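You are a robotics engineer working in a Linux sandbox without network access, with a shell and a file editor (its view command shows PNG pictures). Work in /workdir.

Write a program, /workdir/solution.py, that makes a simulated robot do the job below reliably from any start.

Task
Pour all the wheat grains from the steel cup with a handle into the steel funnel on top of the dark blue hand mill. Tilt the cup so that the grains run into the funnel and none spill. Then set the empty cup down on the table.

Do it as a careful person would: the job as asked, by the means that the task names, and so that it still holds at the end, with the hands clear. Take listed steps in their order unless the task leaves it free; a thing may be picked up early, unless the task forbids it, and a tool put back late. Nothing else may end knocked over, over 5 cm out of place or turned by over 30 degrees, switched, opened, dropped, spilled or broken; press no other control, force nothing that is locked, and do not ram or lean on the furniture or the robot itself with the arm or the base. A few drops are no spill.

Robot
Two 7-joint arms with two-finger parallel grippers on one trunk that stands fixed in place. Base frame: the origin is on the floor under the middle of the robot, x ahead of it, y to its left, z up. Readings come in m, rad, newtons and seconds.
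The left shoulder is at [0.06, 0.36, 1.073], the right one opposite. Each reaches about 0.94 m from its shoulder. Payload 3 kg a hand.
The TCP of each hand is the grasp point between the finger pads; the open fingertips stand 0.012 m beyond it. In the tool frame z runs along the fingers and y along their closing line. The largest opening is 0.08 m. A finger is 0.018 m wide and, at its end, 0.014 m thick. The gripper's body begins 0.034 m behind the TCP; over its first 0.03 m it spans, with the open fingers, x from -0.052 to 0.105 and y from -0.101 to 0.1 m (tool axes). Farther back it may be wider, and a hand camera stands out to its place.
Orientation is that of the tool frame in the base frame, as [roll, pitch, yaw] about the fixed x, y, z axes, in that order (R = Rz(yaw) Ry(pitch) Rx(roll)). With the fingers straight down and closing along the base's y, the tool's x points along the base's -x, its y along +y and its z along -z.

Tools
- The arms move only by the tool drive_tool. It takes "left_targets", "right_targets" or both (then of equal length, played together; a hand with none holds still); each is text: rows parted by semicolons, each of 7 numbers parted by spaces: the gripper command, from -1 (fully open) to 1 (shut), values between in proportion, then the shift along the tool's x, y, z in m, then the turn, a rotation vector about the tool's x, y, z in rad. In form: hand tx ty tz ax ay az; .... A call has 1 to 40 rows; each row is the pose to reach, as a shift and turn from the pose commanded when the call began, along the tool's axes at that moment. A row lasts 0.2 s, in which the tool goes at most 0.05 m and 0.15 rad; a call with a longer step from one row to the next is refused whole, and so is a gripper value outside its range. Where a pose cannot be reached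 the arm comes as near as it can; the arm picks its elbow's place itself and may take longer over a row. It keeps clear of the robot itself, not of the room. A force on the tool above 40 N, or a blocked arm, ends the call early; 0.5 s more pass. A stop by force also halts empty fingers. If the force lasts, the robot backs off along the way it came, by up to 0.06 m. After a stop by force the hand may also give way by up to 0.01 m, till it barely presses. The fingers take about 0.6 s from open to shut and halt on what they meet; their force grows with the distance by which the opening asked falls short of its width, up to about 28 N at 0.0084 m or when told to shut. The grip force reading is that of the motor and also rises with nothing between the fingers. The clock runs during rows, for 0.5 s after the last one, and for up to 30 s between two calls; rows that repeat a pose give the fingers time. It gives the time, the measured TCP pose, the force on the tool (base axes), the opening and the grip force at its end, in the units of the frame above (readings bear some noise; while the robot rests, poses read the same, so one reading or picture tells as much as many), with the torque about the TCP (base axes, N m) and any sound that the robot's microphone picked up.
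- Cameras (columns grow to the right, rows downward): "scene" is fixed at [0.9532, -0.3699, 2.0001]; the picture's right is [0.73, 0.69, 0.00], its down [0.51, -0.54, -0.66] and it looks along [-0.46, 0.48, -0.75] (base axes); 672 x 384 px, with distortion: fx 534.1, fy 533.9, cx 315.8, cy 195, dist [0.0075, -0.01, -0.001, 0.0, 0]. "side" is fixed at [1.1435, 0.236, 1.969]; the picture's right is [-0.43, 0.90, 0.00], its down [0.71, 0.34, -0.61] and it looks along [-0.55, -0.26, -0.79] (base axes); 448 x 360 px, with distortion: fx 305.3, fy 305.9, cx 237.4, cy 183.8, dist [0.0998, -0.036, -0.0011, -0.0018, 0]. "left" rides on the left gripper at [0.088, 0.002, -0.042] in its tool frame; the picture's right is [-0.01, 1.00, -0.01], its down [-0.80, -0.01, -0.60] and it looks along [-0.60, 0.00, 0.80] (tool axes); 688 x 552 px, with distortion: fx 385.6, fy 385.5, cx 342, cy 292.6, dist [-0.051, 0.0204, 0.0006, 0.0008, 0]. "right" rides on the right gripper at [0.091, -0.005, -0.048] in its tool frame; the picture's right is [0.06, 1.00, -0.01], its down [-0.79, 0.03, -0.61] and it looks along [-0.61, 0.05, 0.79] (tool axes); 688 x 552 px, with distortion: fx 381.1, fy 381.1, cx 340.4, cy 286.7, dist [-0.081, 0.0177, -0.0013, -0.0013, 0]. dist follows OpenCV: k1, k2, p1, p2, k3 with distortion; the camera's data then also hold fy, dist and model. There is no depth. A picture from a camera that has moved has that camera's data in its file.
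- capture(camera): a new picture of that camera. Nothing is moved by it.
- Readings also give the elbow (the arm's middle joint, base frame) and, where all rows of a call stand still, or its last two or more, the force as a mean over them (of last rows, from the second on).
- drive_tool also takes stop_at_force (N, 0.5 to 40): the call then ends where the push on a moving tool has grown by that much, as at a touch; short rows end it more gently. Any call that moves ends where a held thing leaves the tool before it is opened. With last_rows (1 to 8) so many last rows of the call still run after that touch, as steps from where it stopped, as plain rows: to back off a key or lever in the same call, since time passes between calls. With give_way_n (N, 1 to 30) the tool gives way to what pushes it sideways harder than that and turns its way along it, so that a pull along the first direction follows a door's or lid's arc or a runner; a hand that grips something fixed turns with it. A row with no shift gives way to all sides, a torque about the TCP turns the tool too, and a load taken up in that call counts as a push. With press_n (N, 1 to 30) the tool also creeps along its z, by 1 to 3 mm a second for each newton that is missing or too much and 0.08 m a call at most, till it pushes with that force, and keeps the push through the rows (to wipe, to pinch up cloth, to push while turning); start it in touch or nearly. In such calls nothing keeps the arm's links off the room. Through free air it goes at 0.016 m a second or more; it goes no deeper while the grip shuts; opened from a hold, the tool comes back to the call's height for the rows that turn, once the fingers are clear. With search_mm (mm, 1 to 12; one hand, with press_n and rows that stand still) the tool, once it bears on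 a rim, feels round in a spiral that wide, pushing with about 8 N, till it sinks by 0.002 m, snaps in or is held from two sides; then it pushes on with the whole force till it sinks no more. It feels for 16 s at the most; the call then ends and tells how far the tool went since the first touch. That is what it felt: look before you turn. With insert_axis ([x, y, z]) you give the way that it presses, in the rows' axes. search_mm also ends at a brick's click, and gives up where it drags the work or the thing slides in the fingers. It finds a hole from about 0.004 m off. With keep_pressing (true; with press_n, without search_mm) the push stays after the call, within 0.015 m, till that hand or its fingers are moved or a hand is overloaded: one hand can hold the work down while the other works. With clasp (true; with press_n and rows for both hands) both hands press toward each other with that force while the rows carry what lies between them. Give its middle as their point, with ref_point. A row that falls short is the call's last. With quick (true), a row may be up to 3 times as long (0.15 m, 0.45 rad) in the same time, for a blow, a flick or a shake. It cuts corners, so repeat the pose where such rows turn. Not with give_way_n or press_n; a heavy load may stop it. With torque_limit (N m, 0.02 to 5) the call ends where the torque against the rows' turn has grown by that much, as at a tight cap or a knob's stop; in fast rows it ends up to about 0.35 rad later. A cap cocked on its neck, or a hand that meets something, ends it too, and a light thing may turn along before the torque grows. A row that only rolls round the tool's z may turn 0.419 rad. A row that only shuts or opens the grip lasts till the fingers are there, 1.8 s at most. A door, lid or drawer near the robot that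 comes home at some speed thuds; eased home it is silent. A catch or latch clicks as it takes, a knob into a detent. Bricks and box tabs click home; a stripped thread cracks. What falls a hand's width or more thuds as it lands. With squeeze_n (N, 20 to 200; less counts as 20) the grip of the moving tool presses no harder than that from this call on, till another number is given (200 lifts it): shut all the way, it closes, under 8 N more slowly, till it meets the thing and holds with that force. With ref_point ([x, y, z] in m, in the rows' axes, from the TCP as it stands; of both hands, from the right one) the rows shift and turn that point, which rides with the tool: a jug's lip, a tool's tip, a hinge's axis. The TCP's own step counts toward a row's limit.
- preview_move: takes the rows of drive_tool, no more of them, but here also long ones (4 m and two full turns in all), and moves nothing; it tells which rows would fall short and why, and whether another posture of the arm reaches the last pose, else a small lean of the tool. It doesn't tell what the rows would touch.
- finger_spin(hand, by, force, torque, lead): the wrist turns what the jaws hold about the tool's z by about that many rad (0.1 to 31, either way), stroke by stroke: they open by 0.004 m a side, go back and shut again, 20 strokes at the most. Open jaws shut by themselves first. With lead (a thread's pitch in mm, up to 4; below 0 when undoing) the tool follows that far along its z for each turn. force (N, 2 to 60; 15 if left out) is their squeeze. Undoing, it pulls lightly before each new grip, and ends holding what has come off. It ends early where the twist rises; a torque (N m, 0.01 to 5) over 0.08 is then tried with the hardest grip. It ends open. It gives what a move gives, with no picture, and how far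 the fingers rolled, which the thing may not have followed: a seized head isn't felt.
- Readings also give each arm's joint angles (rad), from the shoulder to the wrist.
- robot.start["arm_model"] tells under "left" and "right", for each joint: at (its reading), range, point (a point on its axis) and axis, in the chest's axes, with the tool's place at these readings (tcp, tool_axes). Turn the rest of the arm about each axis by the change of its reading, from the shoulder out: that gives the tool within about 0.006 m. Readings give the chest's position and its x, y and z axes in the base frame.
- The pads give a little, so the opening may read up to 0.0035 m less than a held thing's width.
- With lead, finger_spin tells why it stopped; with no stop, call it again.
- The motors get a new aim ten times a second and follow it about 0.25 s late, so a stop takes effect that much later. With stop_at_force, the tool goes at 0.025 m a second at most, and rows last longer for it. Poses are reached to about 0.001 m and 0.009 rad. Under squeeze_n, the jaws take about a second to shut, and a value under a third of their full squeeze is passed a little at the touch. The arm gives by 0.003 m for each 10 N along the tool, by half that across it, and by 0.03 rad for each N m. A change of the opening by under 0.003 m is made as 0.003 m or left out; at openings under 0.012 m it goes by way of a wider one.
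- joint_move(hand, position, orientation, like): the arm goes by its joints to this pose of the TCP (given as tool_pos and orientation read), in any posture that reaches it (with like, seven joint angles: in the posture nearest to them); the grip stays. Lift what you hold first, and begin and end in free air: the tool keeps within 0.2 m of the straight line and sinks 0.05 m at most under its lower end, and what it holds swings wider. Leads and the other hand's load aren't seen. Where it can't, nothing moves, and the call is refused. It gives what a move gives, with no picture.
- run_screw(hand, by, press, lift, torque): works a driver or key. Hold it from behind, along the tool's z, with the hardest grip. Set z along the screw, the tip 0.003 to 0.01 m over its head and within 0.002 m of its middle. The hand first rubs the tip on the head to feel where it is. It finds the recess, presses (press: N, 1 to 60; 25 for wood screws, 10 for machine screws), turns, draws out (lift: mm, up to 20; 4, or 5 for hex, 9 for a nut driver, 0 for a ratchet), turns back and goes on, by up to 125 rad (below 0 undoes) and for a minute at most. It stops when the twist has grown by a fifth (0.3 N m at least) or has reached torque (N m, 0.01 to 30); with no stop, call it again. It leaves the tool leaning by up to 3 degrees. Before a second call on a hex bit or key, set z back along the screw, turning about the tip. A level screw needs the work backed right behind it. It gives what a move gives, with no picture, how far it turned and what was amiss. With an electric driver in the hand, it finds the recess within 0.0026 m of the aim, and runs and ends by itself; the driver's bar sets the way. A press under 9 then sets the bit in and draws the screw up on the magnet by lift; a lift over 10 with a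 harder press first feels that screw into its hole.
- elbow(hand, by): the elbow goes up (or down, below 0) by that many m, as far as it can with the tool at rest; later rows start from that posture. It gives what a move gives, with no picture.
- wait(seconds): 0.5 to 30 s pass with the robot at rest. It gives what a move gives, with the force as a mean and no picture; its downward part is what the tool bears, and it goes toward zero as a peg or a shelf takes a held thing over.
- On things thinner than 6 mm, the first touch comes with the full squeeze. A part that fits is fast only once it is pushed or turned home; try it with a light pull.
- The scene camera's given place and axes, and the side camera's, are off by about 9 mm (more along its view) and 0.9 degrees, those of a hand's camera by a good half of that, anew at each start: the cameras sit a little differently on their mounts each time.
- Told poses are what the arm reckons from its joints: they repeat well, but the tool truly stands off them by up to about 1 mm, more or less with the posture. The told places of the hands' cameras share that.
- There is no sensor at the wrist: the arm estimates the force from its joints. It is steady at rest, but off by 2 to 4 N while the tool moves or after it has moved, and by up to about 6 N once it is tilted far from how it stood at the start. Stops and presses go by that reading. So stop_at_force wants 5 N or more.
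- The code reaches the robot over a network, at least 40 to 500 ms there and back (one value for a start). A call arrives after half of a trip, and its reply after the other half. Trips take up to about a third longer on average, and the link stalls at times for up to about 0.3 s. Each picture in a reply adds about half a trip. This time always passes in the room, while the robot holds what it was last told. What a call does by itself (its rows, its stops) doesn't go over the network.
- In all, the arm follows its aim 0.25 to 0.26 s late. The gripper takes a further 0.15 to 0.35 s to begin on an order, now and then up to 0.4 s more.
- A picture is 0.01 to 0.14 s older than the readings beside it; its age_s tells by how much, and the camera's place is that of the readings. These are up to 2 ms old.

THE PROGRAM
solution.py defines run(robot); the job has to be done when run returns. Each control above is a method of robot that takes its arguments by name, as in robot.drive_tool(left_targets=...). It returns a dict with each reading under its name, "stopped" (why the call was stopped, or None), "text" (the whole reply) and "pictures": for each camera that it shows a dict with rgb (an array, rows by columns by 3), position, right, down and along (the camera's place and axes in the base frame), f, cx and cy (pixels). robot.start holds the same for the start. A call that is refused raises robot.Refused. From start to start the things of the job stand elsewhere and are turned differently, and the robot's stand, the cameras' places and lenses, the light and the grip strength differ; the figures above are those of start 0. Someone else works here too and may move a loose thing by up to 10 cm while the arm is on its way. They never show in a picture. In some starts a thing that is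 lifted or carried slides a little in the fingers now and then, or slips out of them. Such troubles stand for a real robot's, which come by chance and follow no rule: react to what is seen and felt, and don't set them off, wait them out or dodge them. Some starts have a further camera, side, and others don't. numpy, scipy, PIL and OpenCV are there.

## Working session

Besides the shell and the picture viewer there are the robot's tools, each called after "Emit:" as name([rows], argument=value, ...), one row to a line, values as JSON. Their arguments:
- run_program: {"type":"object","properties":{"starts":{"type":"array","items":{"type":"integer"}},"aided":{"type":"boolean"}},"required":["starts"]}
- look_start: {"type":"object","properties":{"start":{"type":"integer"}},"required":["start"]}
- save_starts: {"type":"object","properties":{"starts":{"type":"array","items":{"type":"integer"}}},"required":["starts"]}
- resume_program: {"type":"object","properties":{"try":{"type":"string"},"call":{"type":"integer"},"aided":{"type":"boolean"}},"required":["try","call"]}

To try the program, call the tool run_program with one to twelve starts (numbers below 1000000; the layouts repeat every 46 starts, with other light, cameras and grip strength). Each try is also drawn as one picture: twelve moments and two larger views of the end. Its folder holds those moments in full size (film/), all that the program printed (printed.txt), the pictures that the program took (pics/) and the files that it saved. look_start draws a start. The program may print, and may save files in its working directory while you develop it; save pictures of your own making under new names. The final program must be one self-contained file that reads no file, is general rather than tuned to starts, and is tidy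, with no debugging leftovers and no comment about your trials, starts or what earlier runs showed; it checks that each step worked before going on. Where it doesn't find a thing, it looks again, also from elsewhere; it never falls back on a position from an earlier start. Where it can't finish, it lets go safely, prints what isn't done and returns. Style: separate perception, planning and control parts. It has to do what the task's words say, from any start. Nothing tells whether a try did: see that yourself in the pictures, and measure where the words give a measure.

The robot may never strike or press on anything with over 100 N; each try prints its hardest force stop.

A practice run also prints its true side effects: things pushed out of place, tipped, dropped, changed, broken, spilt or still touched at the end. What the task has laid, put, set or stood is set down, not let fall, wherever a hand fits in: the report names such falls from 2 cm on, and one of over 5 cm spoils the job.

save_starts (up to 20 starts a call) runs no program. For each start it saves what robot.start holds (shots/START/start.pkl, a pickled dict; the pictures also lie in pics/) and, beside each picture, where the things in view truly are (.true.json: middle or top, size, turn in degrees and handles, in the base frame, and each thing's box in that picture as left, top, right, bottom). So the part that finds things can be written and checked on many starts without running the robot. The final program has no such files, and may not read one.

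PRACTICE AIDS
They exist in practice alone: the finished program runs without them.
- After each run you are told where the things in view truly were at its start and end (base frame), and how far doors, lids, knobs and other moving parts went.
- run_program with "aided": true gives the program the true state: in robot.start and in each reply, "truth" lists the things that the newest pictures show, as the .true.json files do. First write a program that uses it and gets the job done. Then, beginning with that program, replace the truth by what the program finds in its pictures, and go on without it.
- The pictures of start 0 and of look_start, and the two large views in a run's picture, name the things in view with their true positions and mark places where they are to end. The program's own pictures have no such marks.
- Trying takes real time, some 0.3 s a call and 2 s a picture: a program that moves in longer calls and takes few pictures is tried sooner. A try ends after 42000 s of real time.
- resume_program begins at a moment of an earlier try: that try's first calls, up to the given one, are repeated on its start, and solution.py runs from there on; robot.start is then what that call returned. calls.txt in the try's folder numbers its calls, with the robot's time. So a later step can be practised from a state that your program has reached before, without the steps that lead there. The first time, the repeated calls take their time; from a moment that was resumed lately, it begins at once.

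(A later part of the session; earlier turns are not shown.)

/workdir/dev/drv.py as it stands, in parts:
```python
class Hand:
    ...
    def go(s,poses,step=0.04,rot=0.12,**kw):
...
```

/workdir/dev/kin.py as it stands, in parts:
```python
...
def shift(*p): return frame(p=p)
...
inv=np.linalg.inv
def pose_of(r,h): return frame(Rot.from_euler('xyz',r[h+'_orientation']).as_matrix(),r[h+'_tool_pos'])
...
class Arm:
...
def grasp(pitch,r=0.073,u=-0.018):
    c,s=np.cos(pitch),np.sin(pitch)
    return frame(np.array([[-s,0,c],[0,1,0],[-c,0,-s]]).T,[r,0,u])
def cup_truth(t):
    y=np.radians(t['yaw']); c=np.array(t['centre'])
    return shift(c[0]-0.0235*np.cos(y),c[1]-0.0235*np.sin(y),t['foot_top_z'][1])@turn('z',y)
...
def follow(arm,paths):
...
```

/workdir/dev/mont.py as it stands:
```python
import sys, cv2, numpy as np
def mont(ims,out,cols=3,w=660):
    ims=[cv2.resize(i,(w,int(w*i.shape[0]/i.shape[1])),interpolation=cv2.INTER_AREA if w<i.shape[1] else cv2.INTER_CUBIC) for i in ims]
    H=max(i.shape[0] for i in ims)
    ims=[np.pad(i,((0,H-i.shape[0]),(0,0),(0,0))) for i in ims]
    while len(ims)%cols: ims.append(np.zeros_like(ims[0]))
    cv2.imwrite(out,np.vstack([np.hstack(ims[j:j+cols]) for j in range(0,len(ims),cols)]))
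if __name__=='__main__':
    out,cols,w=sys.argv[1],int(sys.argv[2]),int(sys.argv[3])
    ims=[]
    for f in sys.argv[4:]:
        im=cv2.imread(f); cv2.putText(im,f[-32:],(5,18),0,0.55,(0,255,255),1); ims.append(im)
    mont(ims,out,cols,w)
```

```bash
cd /workdir; sed 's/, ("grain mill.*//' runs/004_start24/printed.txt | cut -c1-260; echo; sed 's/, ("grain mill.*//' runs/004_start1/printed.txt | cut -c1-560 | head -32; ls runs/004_start24; python3 dev/mont.py viz/m.png 4 500 runs/004_start24/{a0,a1,a2,a4,p060,p070,p080,p085,p090,p095,p100,p105,p110,p115,p125,z0}_left.png
```

```text
[[1.04 1.08 1.1  1.18 1.34 1.35 1.44 1.42 1.38 1.36 1.36 1.23 1.14 1.05
  0.96 0.88 0.83 0.79 0.78 0.8  0.83 0.87]] [[ 0.63  0.32 -0.01  2.   -1.02  0.94 -1.1 ]
 [ 0.56  0.43 -0.04  1.95 -1.1   0.83 -1.07]
 [ 0.55  0.06  0.29  1.65 -0.51  0.77 -2.42]
 [ 0.05  0.27  0.33  1.62  1.73  1.33 -2.78]]
time_s: 3.5
left_tool_pos: [0.6202, 0.0818, 1.0955]
left_orientation: [-3.138, -0.789, 0.735]
left_contact_force: [-0.4, -1.0, 1.1]
left_ft_torque: [-0.08, 0.42, 0.11]
left_finger_gap: 0.08
left_finger_force: 0.0
left_joint angles: [0.548, 0.161, 0.099, 1.916, -0.916, 1.105, -1.307]
left_elbow: [0.1678, 0.2839, 1.3718]
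right_tool_pos: [0.3175, -0.1092, 1.4701]
right_orientation: [-3.14, 0.0, -3.141]
right_contact_force: [-0.4, 0.0, 1.3]
right_ft_torque: [0.09, 0.03, -0.01]
right_finger_gap: 0.08
right_finger_force: 0.1
right_joint angles: [0.435, -0.284, 0.229, 1.271, 0.075, 2.149, 0.696]
right_elbow: [0.0419, -0.3479, 1.3989]
chest position: [-0.0, 0.0001, 1.0731]
chest axes: [[1.0, 0.0, 0.0001], [0.0, 1.0, 0.0], [-0.0001, 0.0, 1.0]]
left err [-0.2 -0.5  0.3] 0.004 gap 0.08 0.1 F [-0.8, 0.3, 2.0] [-0.15, 0.34, 0.18] [0.592, 0.314, 0.03, 1.998, -1.04, 0.944, -1.096] {'stopped': None, 'time_s': 4.6}
a0 [('cup of wheat', [0.694, 0.148, 0.901], -138.0, 0, {'foot_top_z': [0.858, 0.944]})
left err [ 0.1 -0.4  0.4] 0.002 gap 0.048 0.1 F [-0.1, 0.2, 1.1] [-0.11, 0.36, 0.13] [0.539, 0.433, -0.017, 1.955, -1.117, 0.838, -1.063] {'stopped': None, 'time_s': 6.9}
a1 [('cup of wheat', [0.694, 0.148, 0.901], -138.0, 0, {'foot_top_z': [0.858, 0.944]})
left err [-0.1 -0.3  0.1] 0.002 gap 0.0118 26.7 F [0.0, 0.1, 1.0] [-0.06, 0.33, 0.12] [0.539, 0.431, -0.017, 1.957, -1.117, 0.838, -1.061] {'stopped': None, 'time_s': 9.0}
a2 [('cup of wheat', [0.694, 0.148, 0.901], -138.0, 0, {'foot_top_z': [0.858, 0.944]})
left err [-0.2 -0.1 -0.3] 0.003 gap 0.0118 27.1 F [-0.1, 0.5, -0.7] [-0.29, 0.5, 0.12] [0.532, 0.377, -0.005, 1.96, -1.075, 0.866, -1.121] {'stopped': None, 'time_s': 10.5}
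a3 [('cup of wheat', [0.694, 0.148, 0.931], -138.0, 0, {'foot_top_z': [0.888, 0.974]})
left err [-0.1 -0.4  0.3] 0.002 gap 0.0118 26.8 F [-2.8, 1.2, -1.2] [0.17, 0.28, -0.09] [-0.421, 0.63, 1.709, 1.588, -1.278, 1.178, -2.114] {'stopped': None, 'time_s': 18.3}
a4 [('cup of wheat', [0.597, -0.139, 1.282], 160.0, 8, {'foot_top_z': [1.231, 1.333]})
left err [-0.2  0.5 -0.4] 0.003 gap 0.0118 26.6 F [-2.9, 0.2, -1.3] [0.12, -0.18, 0.07] [-0.475, 0.934, 1.855, 1.534, -1.005, 1.08, -1.997] {'stopped': None, 'time_s': 20.8}
p040 [('cup of wheat', [0.593, -0.142, 1.293], 149.0, 44, {'foot_top_z': [1.216, 1.37]})
left err [-0.4  0.3  0.4] 0.004 gap 0.0118 27.1 F [-1.2, 0.3, -2.4] [0.06, 0.12, -0.02] [-0.51, 1.105, 1.895, 1.573, -0.887, 0.967, -1.927] {'stopped': None, 'time_s': 25.7}
p060 [('cup of wheat', [0.598, -0.138, 1.293], 140.0, 64, {'foot_top_z': [1.217, 1.37]})
left err [-0.4  0.5  0.5] 0.004 gap 0.0118 27.2 F [-1.6, -0.1, -3.2] [-0.13, 0.04, -0.01] [-0.522, 1.194, 1.915, 1.59, -0.829, 0.913, -1.904] {'stopped': None, 'time_s': 29.5}
p070 [('cup of wheat', [0.603, -0.133, 1.295], 136.0, 73, {'foot_top_z': [1.222, 1.368]})
left err [-0.3  0.1 -0.1] 0.005 gap 0.0118 27.0 F [-1.7, 1.1, -3.1] [-0.22, 0.08, 0.0] [-0.527, 1.286, 1.934, 1.604, -0.768, 0.864, -1.89] {'stopped': None, 'time_s': 33.3}
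p080 [('cup of wheat', [0.609, -0.126, 1.3], 130.0, 83, {'foot_top_z': [1.233, 1.366]})
left err [ 0.3  0.5 -0.2] 0.004 gap 0.0118 26.7 F [-2.4, 0.9, -1.6] [-0.08, 0.03, -0.09] [-0.531, 1.332, 1.943, 1.613, -0.74, 0.829, -1.878] {'stopped': None, 'time_s': 36.4}
p085 [('cup of wheat', [0.614, -0.123, 1.302], 128.0, 88, {'foot_top_z': [1.24, 1.365]})
left err [ 0.1 -0.   0.3] 0.003 gap 0.0118 27.0 F [-2.0, 1.6, -2.0] [-0.11, 0.11, -0.03] [-0.527, 1.389, 1.958, 1.621, -0.737, 0.81, -1.855] {'stopped': None, 'time_s': 39.6}
p090 [('cup of wheat', [0.617, -0.119, 1.303], 126.0, 93, {'foot_top_z': [1.24, 1.367]})
left err [-0.3  0.1 -0.2] 0.003 gap 0.0118 27.4 F [-2.1, 0.7, -1.2] [-0.1, -0.07, 0.05] [-0.529, 1.431, 1.969, 1.63, -0.709, 0.78, -1.845] {'stopped': None, 'time_s': 42.7}
p095 [('cup of wheat', [0.621, -0.114, 1.308], 124.0, 98, {'foot_top_z': [1.242, 1.374]})
left err [-0.5 -0.2 -0.3] 0.003 gap 0.0118 27.2 F [-1.2, 1.4, -2.2] [-0.27, 0.14, 0.01] [-0.527, 1.475, 1.979, 1.639, -0.681, 0.75, -1.833] {'stopped': None, 'time_s': 45.9}
p100 [('cup of wheat', [0.626, -0.11, 1.312], 122.0, 103, {'foot_top_z': [1.244, 1.38]})
left err [-0.4 -0.2 -0.2] 0.001 gap 0.0118 27.1 F [-1.6, 1.5, -2.5] [-0.22, 0.06, -0.12] [-0.543, 1.478, 1.963, 1.653, -0.583, 0.696, -1.857] {'stopped': None, 'time_s': 49.1}
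p105 [('cup of wheat', [0.63, -0.105, 1.316], 119.0, 108, {'foot_top_z': [1.246, 1.387]})
left err [-0.7  0.   0.4] 0.004 gap 0.0118 27.2 F [-1.6, 1.5, -1.8] [-0.26, 0.07, -0.08] [-0.553, 1.485, 1.951, 1.665, -0.496, 0.651, -1.881] {'stopped': None, 'time_s': 52.3}
p110 [('cup of wheat', [0.635, -0.101, 1.32], 118.0, 113, {'foot_top_z': [1.248, 1.391]})
left err [ 0.1  0.1 -0.6] 0.003 gap 0.0118 27.5 F [-1.1, 1.7, -1.7] [-0.33, 0.09, -0.04] [-0.567, 1.492, 1.939, 1.681, -0.387, 0.604, -1.922] {'stopped': None, 'time_s': 55.4}
p115 [('cup of wheat', [0.64, -0.096, 1.322], 116.0, 118, {'foot_top_z': [1.25, 1.394]})
left err [-0.1 -0.1  0.4] 0.003 gap 0.0118 27.0 F [-2.0, 1.9, -0.5] [-0.21, 0.16, 0.09] [-0.586, 1.515, 1.925, 1.714, -0.178, 0.517, -2.005] {'stopped': None, 'time_s': 59.3}
p125 [('cup of wheat', [0.649, -0.087, 1.327], 113.0, 128, {'foot_top_z': [1.255, 1.398]})
left err [-0.7  0.  -0.1] 0.006 gap 0.0118 26.7 F [-1.7, -0.4, 1.7] [-0.24, 0.44, 0.1] [-0.463, 0.431, 1.182, 1.868, -1.262, 1.292, -1.23] {'stopped': None, 'time_s': 70.3}
left err [-0.3 -0.3 -0.5] 0.002 gap 0.0118 26.9 F [0.2, 0.4, 0.9] [-0.24, 0.59, 0.19] [-0.384, 0.513, 1.086, 1.911, -1.36, 1.264, -1.122] {'stopped': None, 'time_s': 71.3}
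z0 [('cup of wheat', [0.69, 0.145, 0.99], -138.0, 10, {'foot_top_z': [0.936, 1.043]})
left err [ 0.4 -0.3 -0.4] 0.004 gap 0.0118 27.1 F [-0.3, -0.4, 1.1] [-0.15, 0.48, 0.21] [-0.302, 0.646, 0.983, 1.93, -1.499, 1.246, -0.991] {'stopped': None, 'time_s': 72.9}
left err [ 6.6  0.4 -6.4] 0.004 gap 0.0118 27.2 F [0.3, -0.1, 1.8] [-0.31, 0.53, 0.14] [-0.279, 0.672, 0.955, 1.925, -1.522, 1.243, -0.967] {'stopped': "stopped in row 8 (left hand): the force on the tool changed by as much as was asked; the commanded pose now
z1 [('cup of wheat', [0.695, 0.148, 0.901], -138.0, 1, {'foot_top_z': [0.858, 0.944]})
left err [0. 0. 0.] 0.0 gap 0.0477 0.0 F [0.4, 0.3, 1.9] [-0.28, 0.5, 0.15] [-0.279, 0.672, 0.955, 1.925, -1.522, 1.243, -0.967] {'stopped': None, 'time_s': 76.9}
left err [ 0.5 -0.5 -0.9] 0.001 gap 0.0477 0.0 F [-1.1, -0.5, 2.8] [-0.2, 0.38, 0.05] [-0.286, 0.522, 1.096, 1.97, -1.347, 1.325, -0.993] {'stopped': None, 'time_s': 78.2}
z2 [('cup of wheat', [0.695, 0.149, 0.901], -138.0, 0, {'foot_top_z': [0.858, 0.944]})

[[0.94 0.91 1.03 1.1  1.23 1.45 1.34 1.3  1.31 1.36 1.3  1.19 1.15 1.11
  1.1  1.06 1.03 1.01 0.99 0.99 1.   0.99]] [[ 0.45  0.29 -0.35  2.1  -1.23  0.43 -1.32]
 [ 0.37  0.48 -0.35  1.95 -1.27  0.34 -1.27]
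 [ 0.61  0.34  0.36  1.3  -0.59  0.87 -2.44]
 [-0.16  0.71  0.99  1.25  1.25  1.   -2.65]]
time_s: 3.4
left_tool_pos: [0.7028, 0.304, 1.0937]
left_orientation: [3.138, -0.787, 0.611]
left_contact_force: [-2.4, 1.4, 0.6]
left_ft_torque: [-0.34, 0.08, -0.04]
left_finger_gap: 0.0799
left_finger_force: 0.0
left_joint angles: [0.183, 0.086, -0.038, 2.075, -1.014, 0.604, -1.63]
left_elbow: [0.168, 0.343, 1.3811]
right_tool_pos: [0.3349, -0.0224, 1.4687]
right_orientation: [3.14, 0.0, 3.142]
right_contact_force: [0.1, -1.9, 0.6]
right_ft_torque: [0.13, 0.09, 0.15]
right_finger_gap: 0.0799
right_finger_force: 0.0
right_joint angles: [0.604, -0.017, 0.276, 0.986, 0.005, 2.171, 0.883]
right_elbow: [0.1079, -0.3, 1.3899]
chest position: [-0.0001, -0.0002, 1.0732]
chest axes: [[1.0, 0.0, 0.0], [0.0, 1.0, 0.0], [0.0, 0.0, 1.0]]
left err [-0.4  0.   0.2] 0.005 gap 0.0799 0.0 F [-2.1, 1.1, -0.7] [-0.22, -0.07, -0.05] [0.297, 0.281, -0.187, 2.096, -1.29, 0.466, -1.288] {'stopped': None, 'time_s': 4.8}
a0 [('cup of wheat', [0.784, 0.361, 0.899], -145.0, 0, {'foot_top_z': [0.857, 0.942]})
left err [-0.4  0.1 -0.1] 0.003 gap 0.048 0.0 F [-3.3, 0.0, 0.1] [-0.3, -0.06, -0.09] [0.25, 0.469, -0.216, 1.948, -1.342, 0.384, -1.244] {'stopped': None, 'time_s': 7.1}
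a1 [('cup of wheat', [0.784, 0.361, 0.899], -145.0, 0, {'foot_top_z': [0.857, 0.942]})
left err [-0.4  0.1 -0.3] 0.003 gap 0.0118 28.8 F [-1.8, 0.1, -0.3] [-0.27, 0.05, -0.07] [0.25, 0.468, -0.216, 1.95, -1.342, 0.384, -1.244] {'stopped': None, 'time_s': 9.0}
a2 [('cup of wheat', [0.784, 0.361, 0.899], -145.0, 0, {'foot_top_z': [0.857, 0.942]})
left err [-0.2 -0.1  0.2] 0.003 gap 0.0 22.1 F [-3.1, -1.0, -0.6] [-0.17, -0.11, 0.01] [0.236, 0.41, -0.197, 1.965, -1.271, 0.408, -1.335] {'stopped': 'stopped in row 4 (left hand): the held thing left the tool; the commanded pose is now the measured one', 'time_s': 10.7, 'stopped in row 4 (left hand)': 'the held thing left the tool; the commanded pose is now the measured one'}
a3 [('cup of wheat', [0.781, 0.357, 0.899], -145.0, 0, {'foot_top_z': [0.857, 0.942]})
a0_left.png
a1_left.png
a2_left.png
a3_left.png
a4_left.png
a4_right.png
calls.txt
film
film.png
p040_left.png
p040_right.png
p040_side.png
p060_left.png
p060_right.png
p060_side.png
p070_left.png
p070_right.png
p070_side.png
p080_left.png
p080_right.png
p080_side.png
p085_left.png
p085_right.png
p085_side.png
p090_left.png
p090_right.png
p090_side.png
p095_left.png
p095_right.png
p095_side.png
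p100_left.png
p100_right.png
p100_side.png
p105_left.png
p105_right.png
p105_side.png
p110_left.png
p110_right.png
p110_side.png
p115_left.png
p115_right.png
p115_side.png
p125_left.png
p125_right.png
p125_side.png
pics
printed.txt
solution.py
z0_left.png
z1_left.png
z2_left.png
```

View /workdir/viz/m.png

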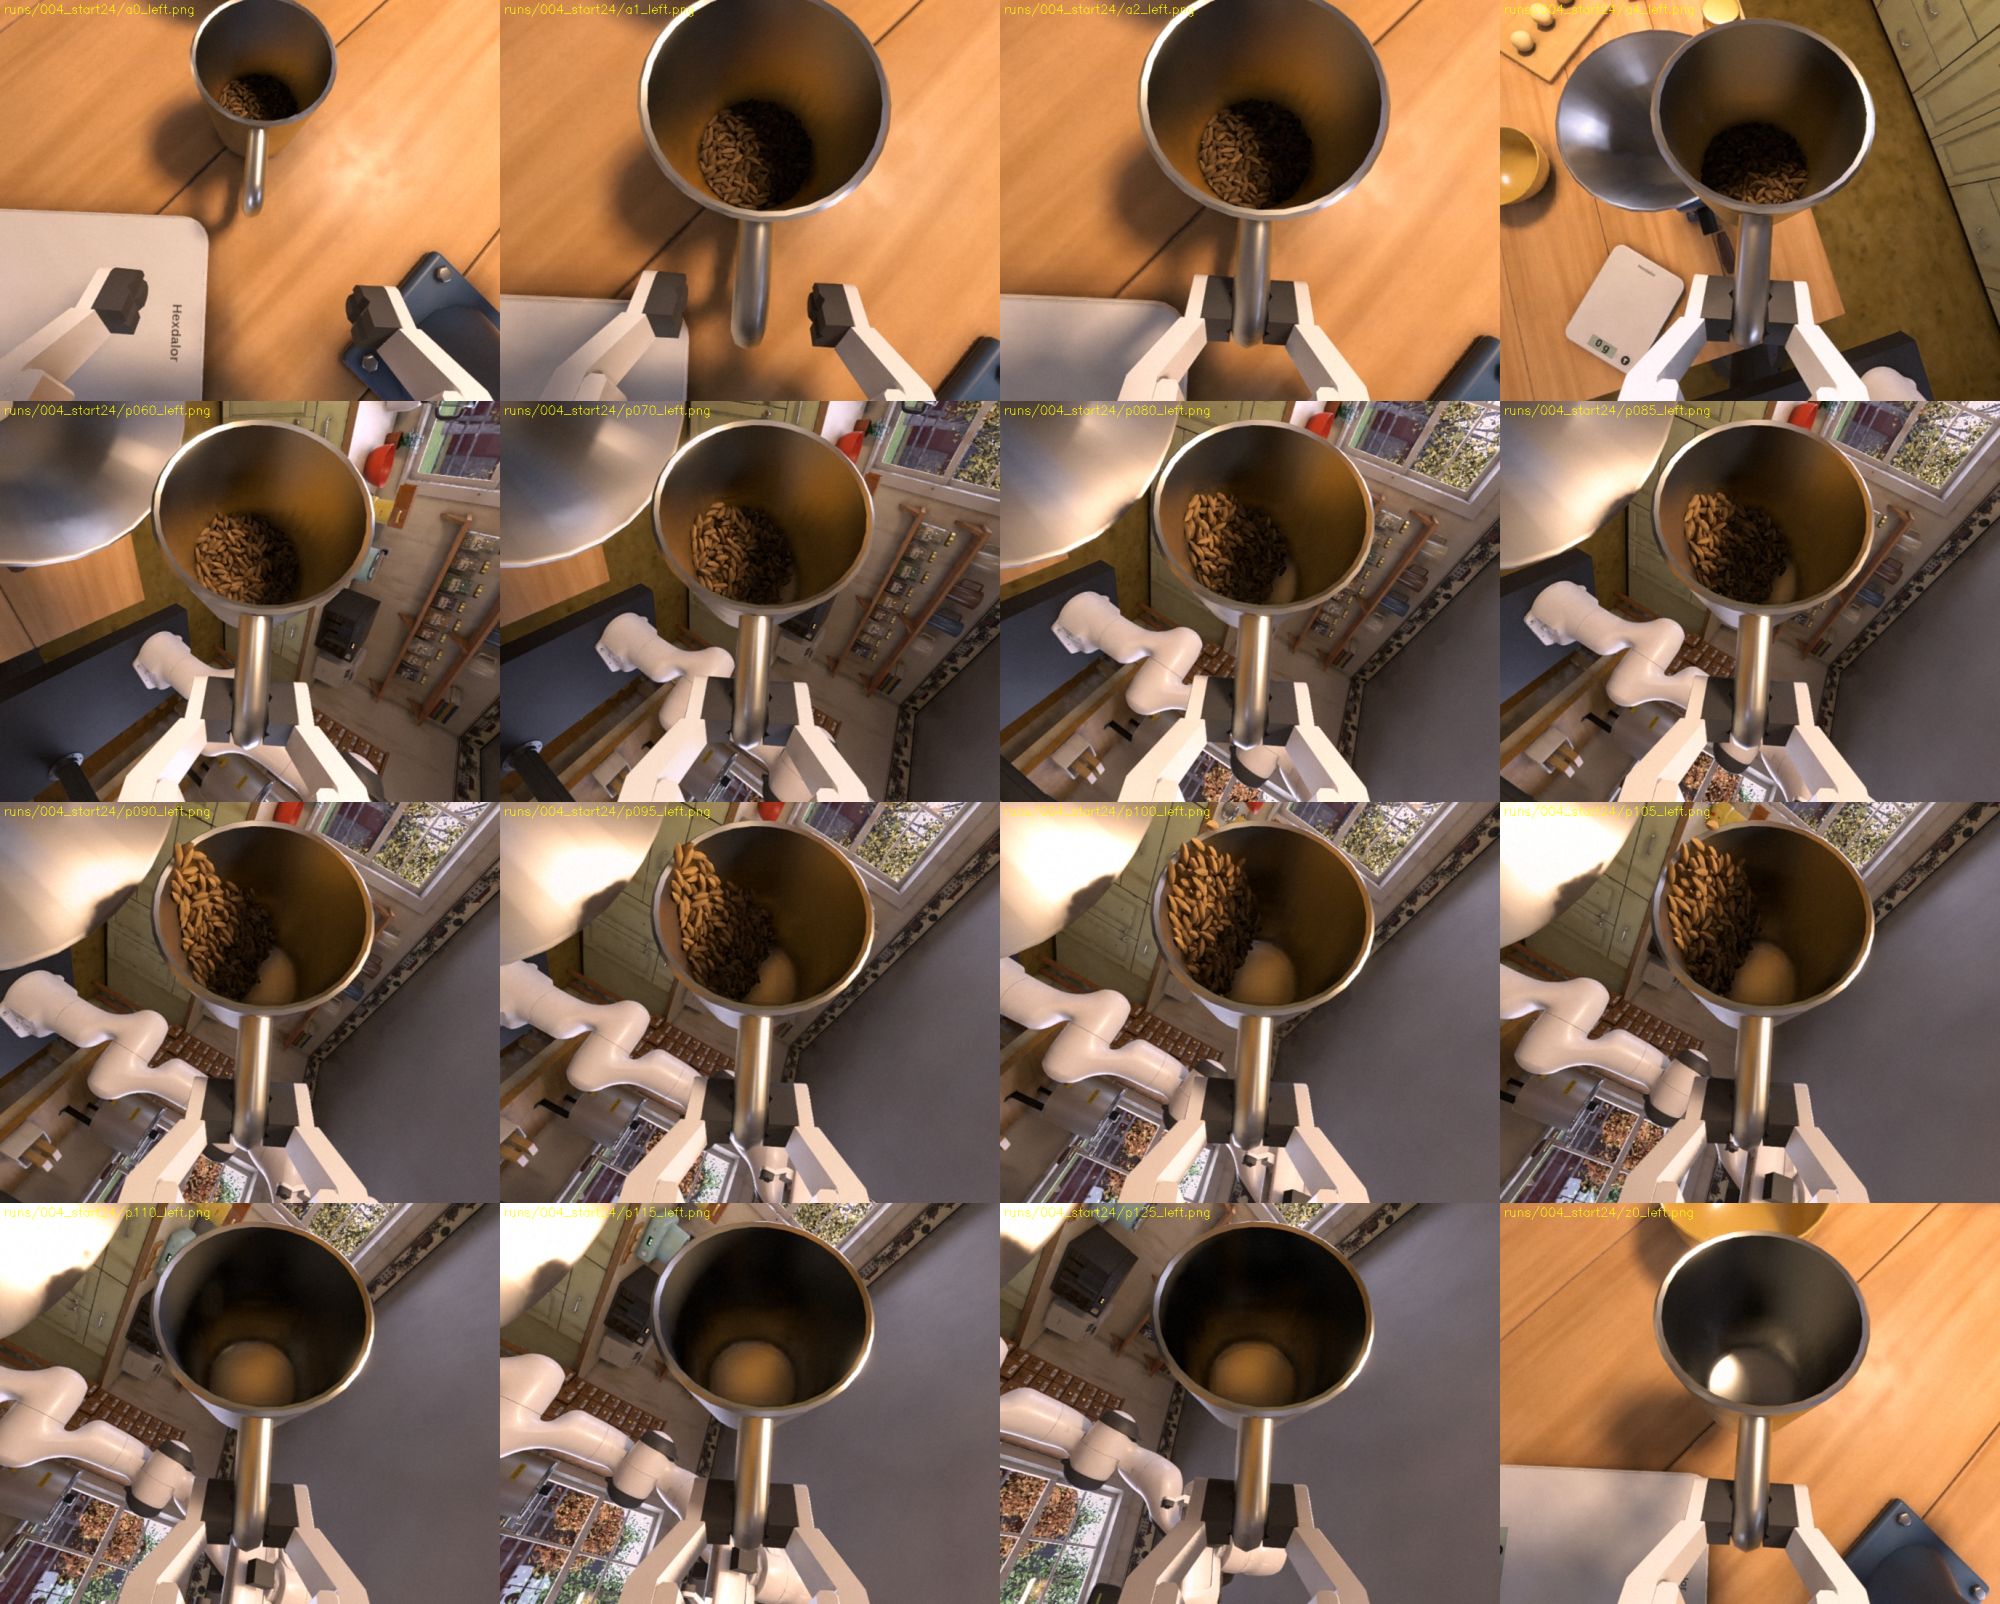

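```bash
cd /workdir; python3 dev/mont.py viz/m.png 3 660 runs/004_start24/{a4_right,p070_right,p100_right,p125_right,p100_side,p125_side}.png runs/004_start24/film/{02,06,08}*.png
```

```text
(no output)
```

View /workdir/viz/m.png

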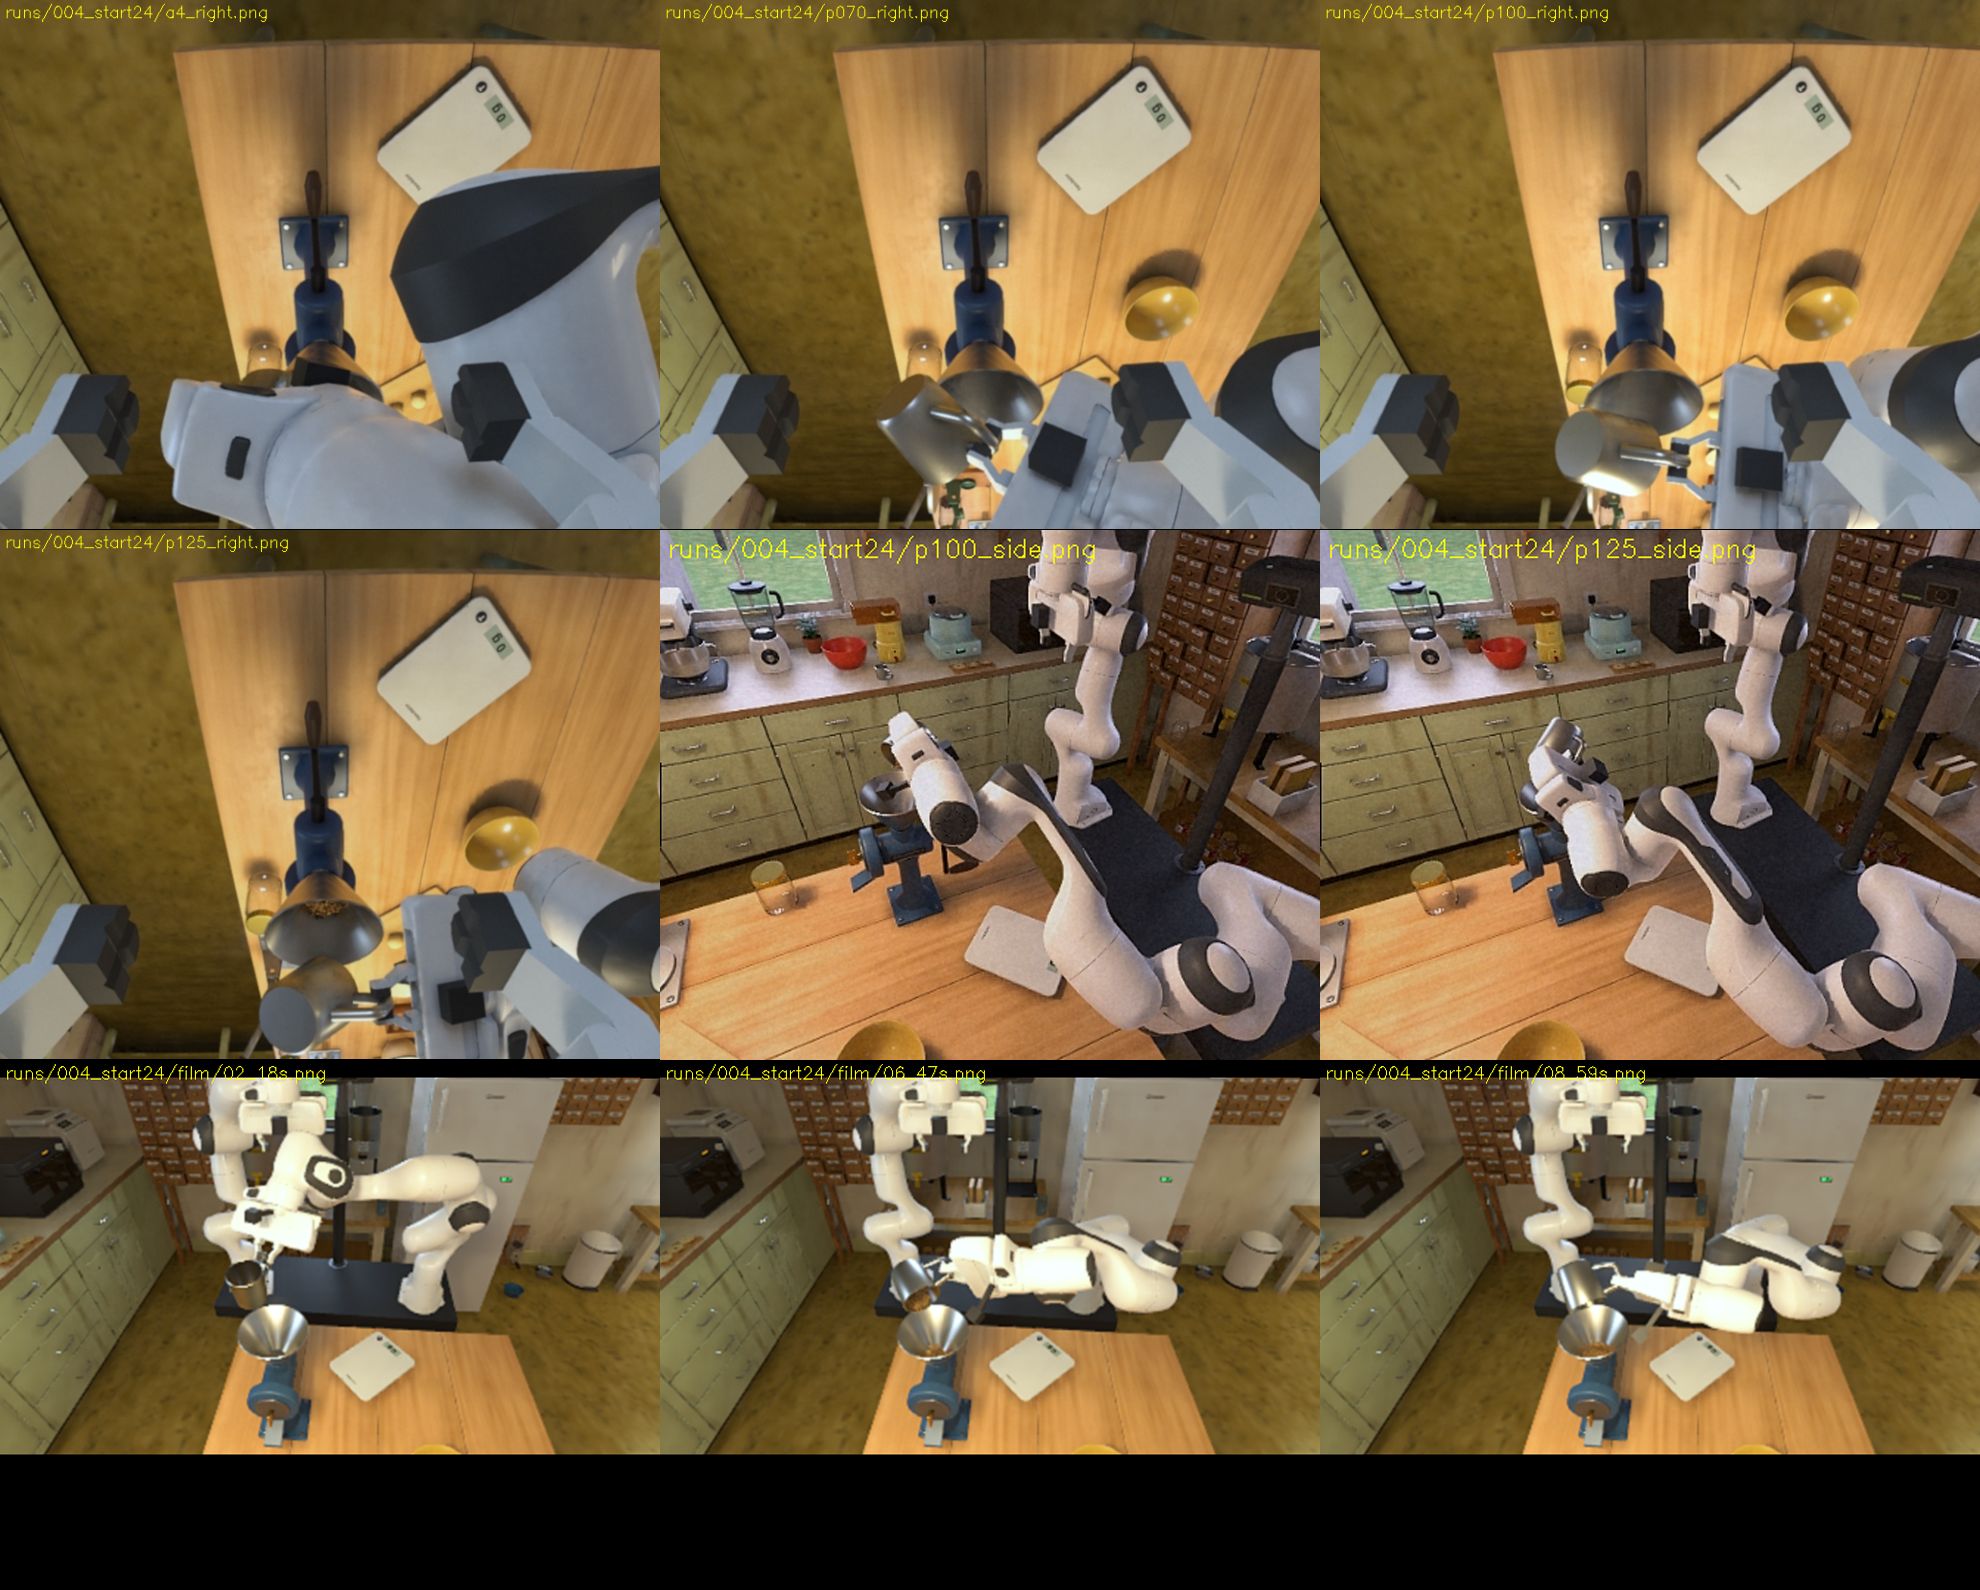

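```bash
cd /workdir; cat dev/kin.py dev/drv.py > solution.py; cat >> solution.py <<'E'
def tr(robot):
    k=robot.capture(camera='left'); return [t for t in k['truth'] if 'wheat' in t['name']][0]
def trr(r): 
    t=[t for t in r['truth'] if 'wheat' in t['name']]; return t[0] if t else None
def run(robot):
    s=robot.start
    T={t['name']:t for t in s['truth']}
    cup=cup_truth(T['cup of wheat'])
    arm=Arm(s,'left'); H=Hand(robot,'left'); first=True
    for (r_,u,p) in [(0.062,-0.013,50),(0.073,-0.018,45),(0.056,-0.012,85),(0.076,-0.016,50),(0.070,-0.020,50),(0.062,-0.013,50),(0.081,-0.035,50)]:
        G=grasp(np.radians(p),r_,u)
        A=shift(0,0,0.12*first)@cup@G@shift(0,0,-0.07)
        if first:
            Q,M,W=follow(arm,A[None,None])
            robot.joint_move(hand='left',position=A[:3,3].tolist(),orientation=Rot.from_matrix(A[:3,:3]).as_euler('xyz').tolist(),like=Q[0,0].tolist()); H.cmd=A; first=False
        H.g=-0.2; H.go([cup@G@shift(0,0,-0.07)])
        cup=cup_truth(tr(robot)); H.go([cup@G@shift(0,0,-0.07),cup@G],0.02)
        H.g=1; r=H.go([cup@G]*2)
        def rep(tag,r):
            t=trr(r); print('RES',(r_,u,p),tag,r['time_s'],(1000*(inv(pose_of(r,'left'))@np.r_[t['centre'],1])[:3]).round(),t['tilt'],t['yaw'],t['centre'][2],r['left_finger_gap'],r['left_finger_force'],r['stopped'])
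        rep('shut',r)
        ok=True
        for d in [(0,0,0.03),(0,0,0.1),(0,0,0.3),(-0.1,0.1,0.3),(0,0,0.3),(0,0,0.04)]:
            r=H.go([shift(*d)@cup@G],0.01 if d[2]==0.03 else 0.025); rep(d,r)
            if r['stopped']: ok=False; break
        if ok:
            r=robot.wait(seconds=10); rep('wait',r)
            r=H.go([shift(0,0,-0.005)@cup@G],0.003,stop_at_force=6); rep('down',r); H.cmd=pose_of(r,'left')
        H.g=-0.2; H.go([H.cmd]*2); H.go([H.cmd@shift(0,0,-0.07)]); cup=cup_truth(tr(robot))
E
```

```text
(no output)
```

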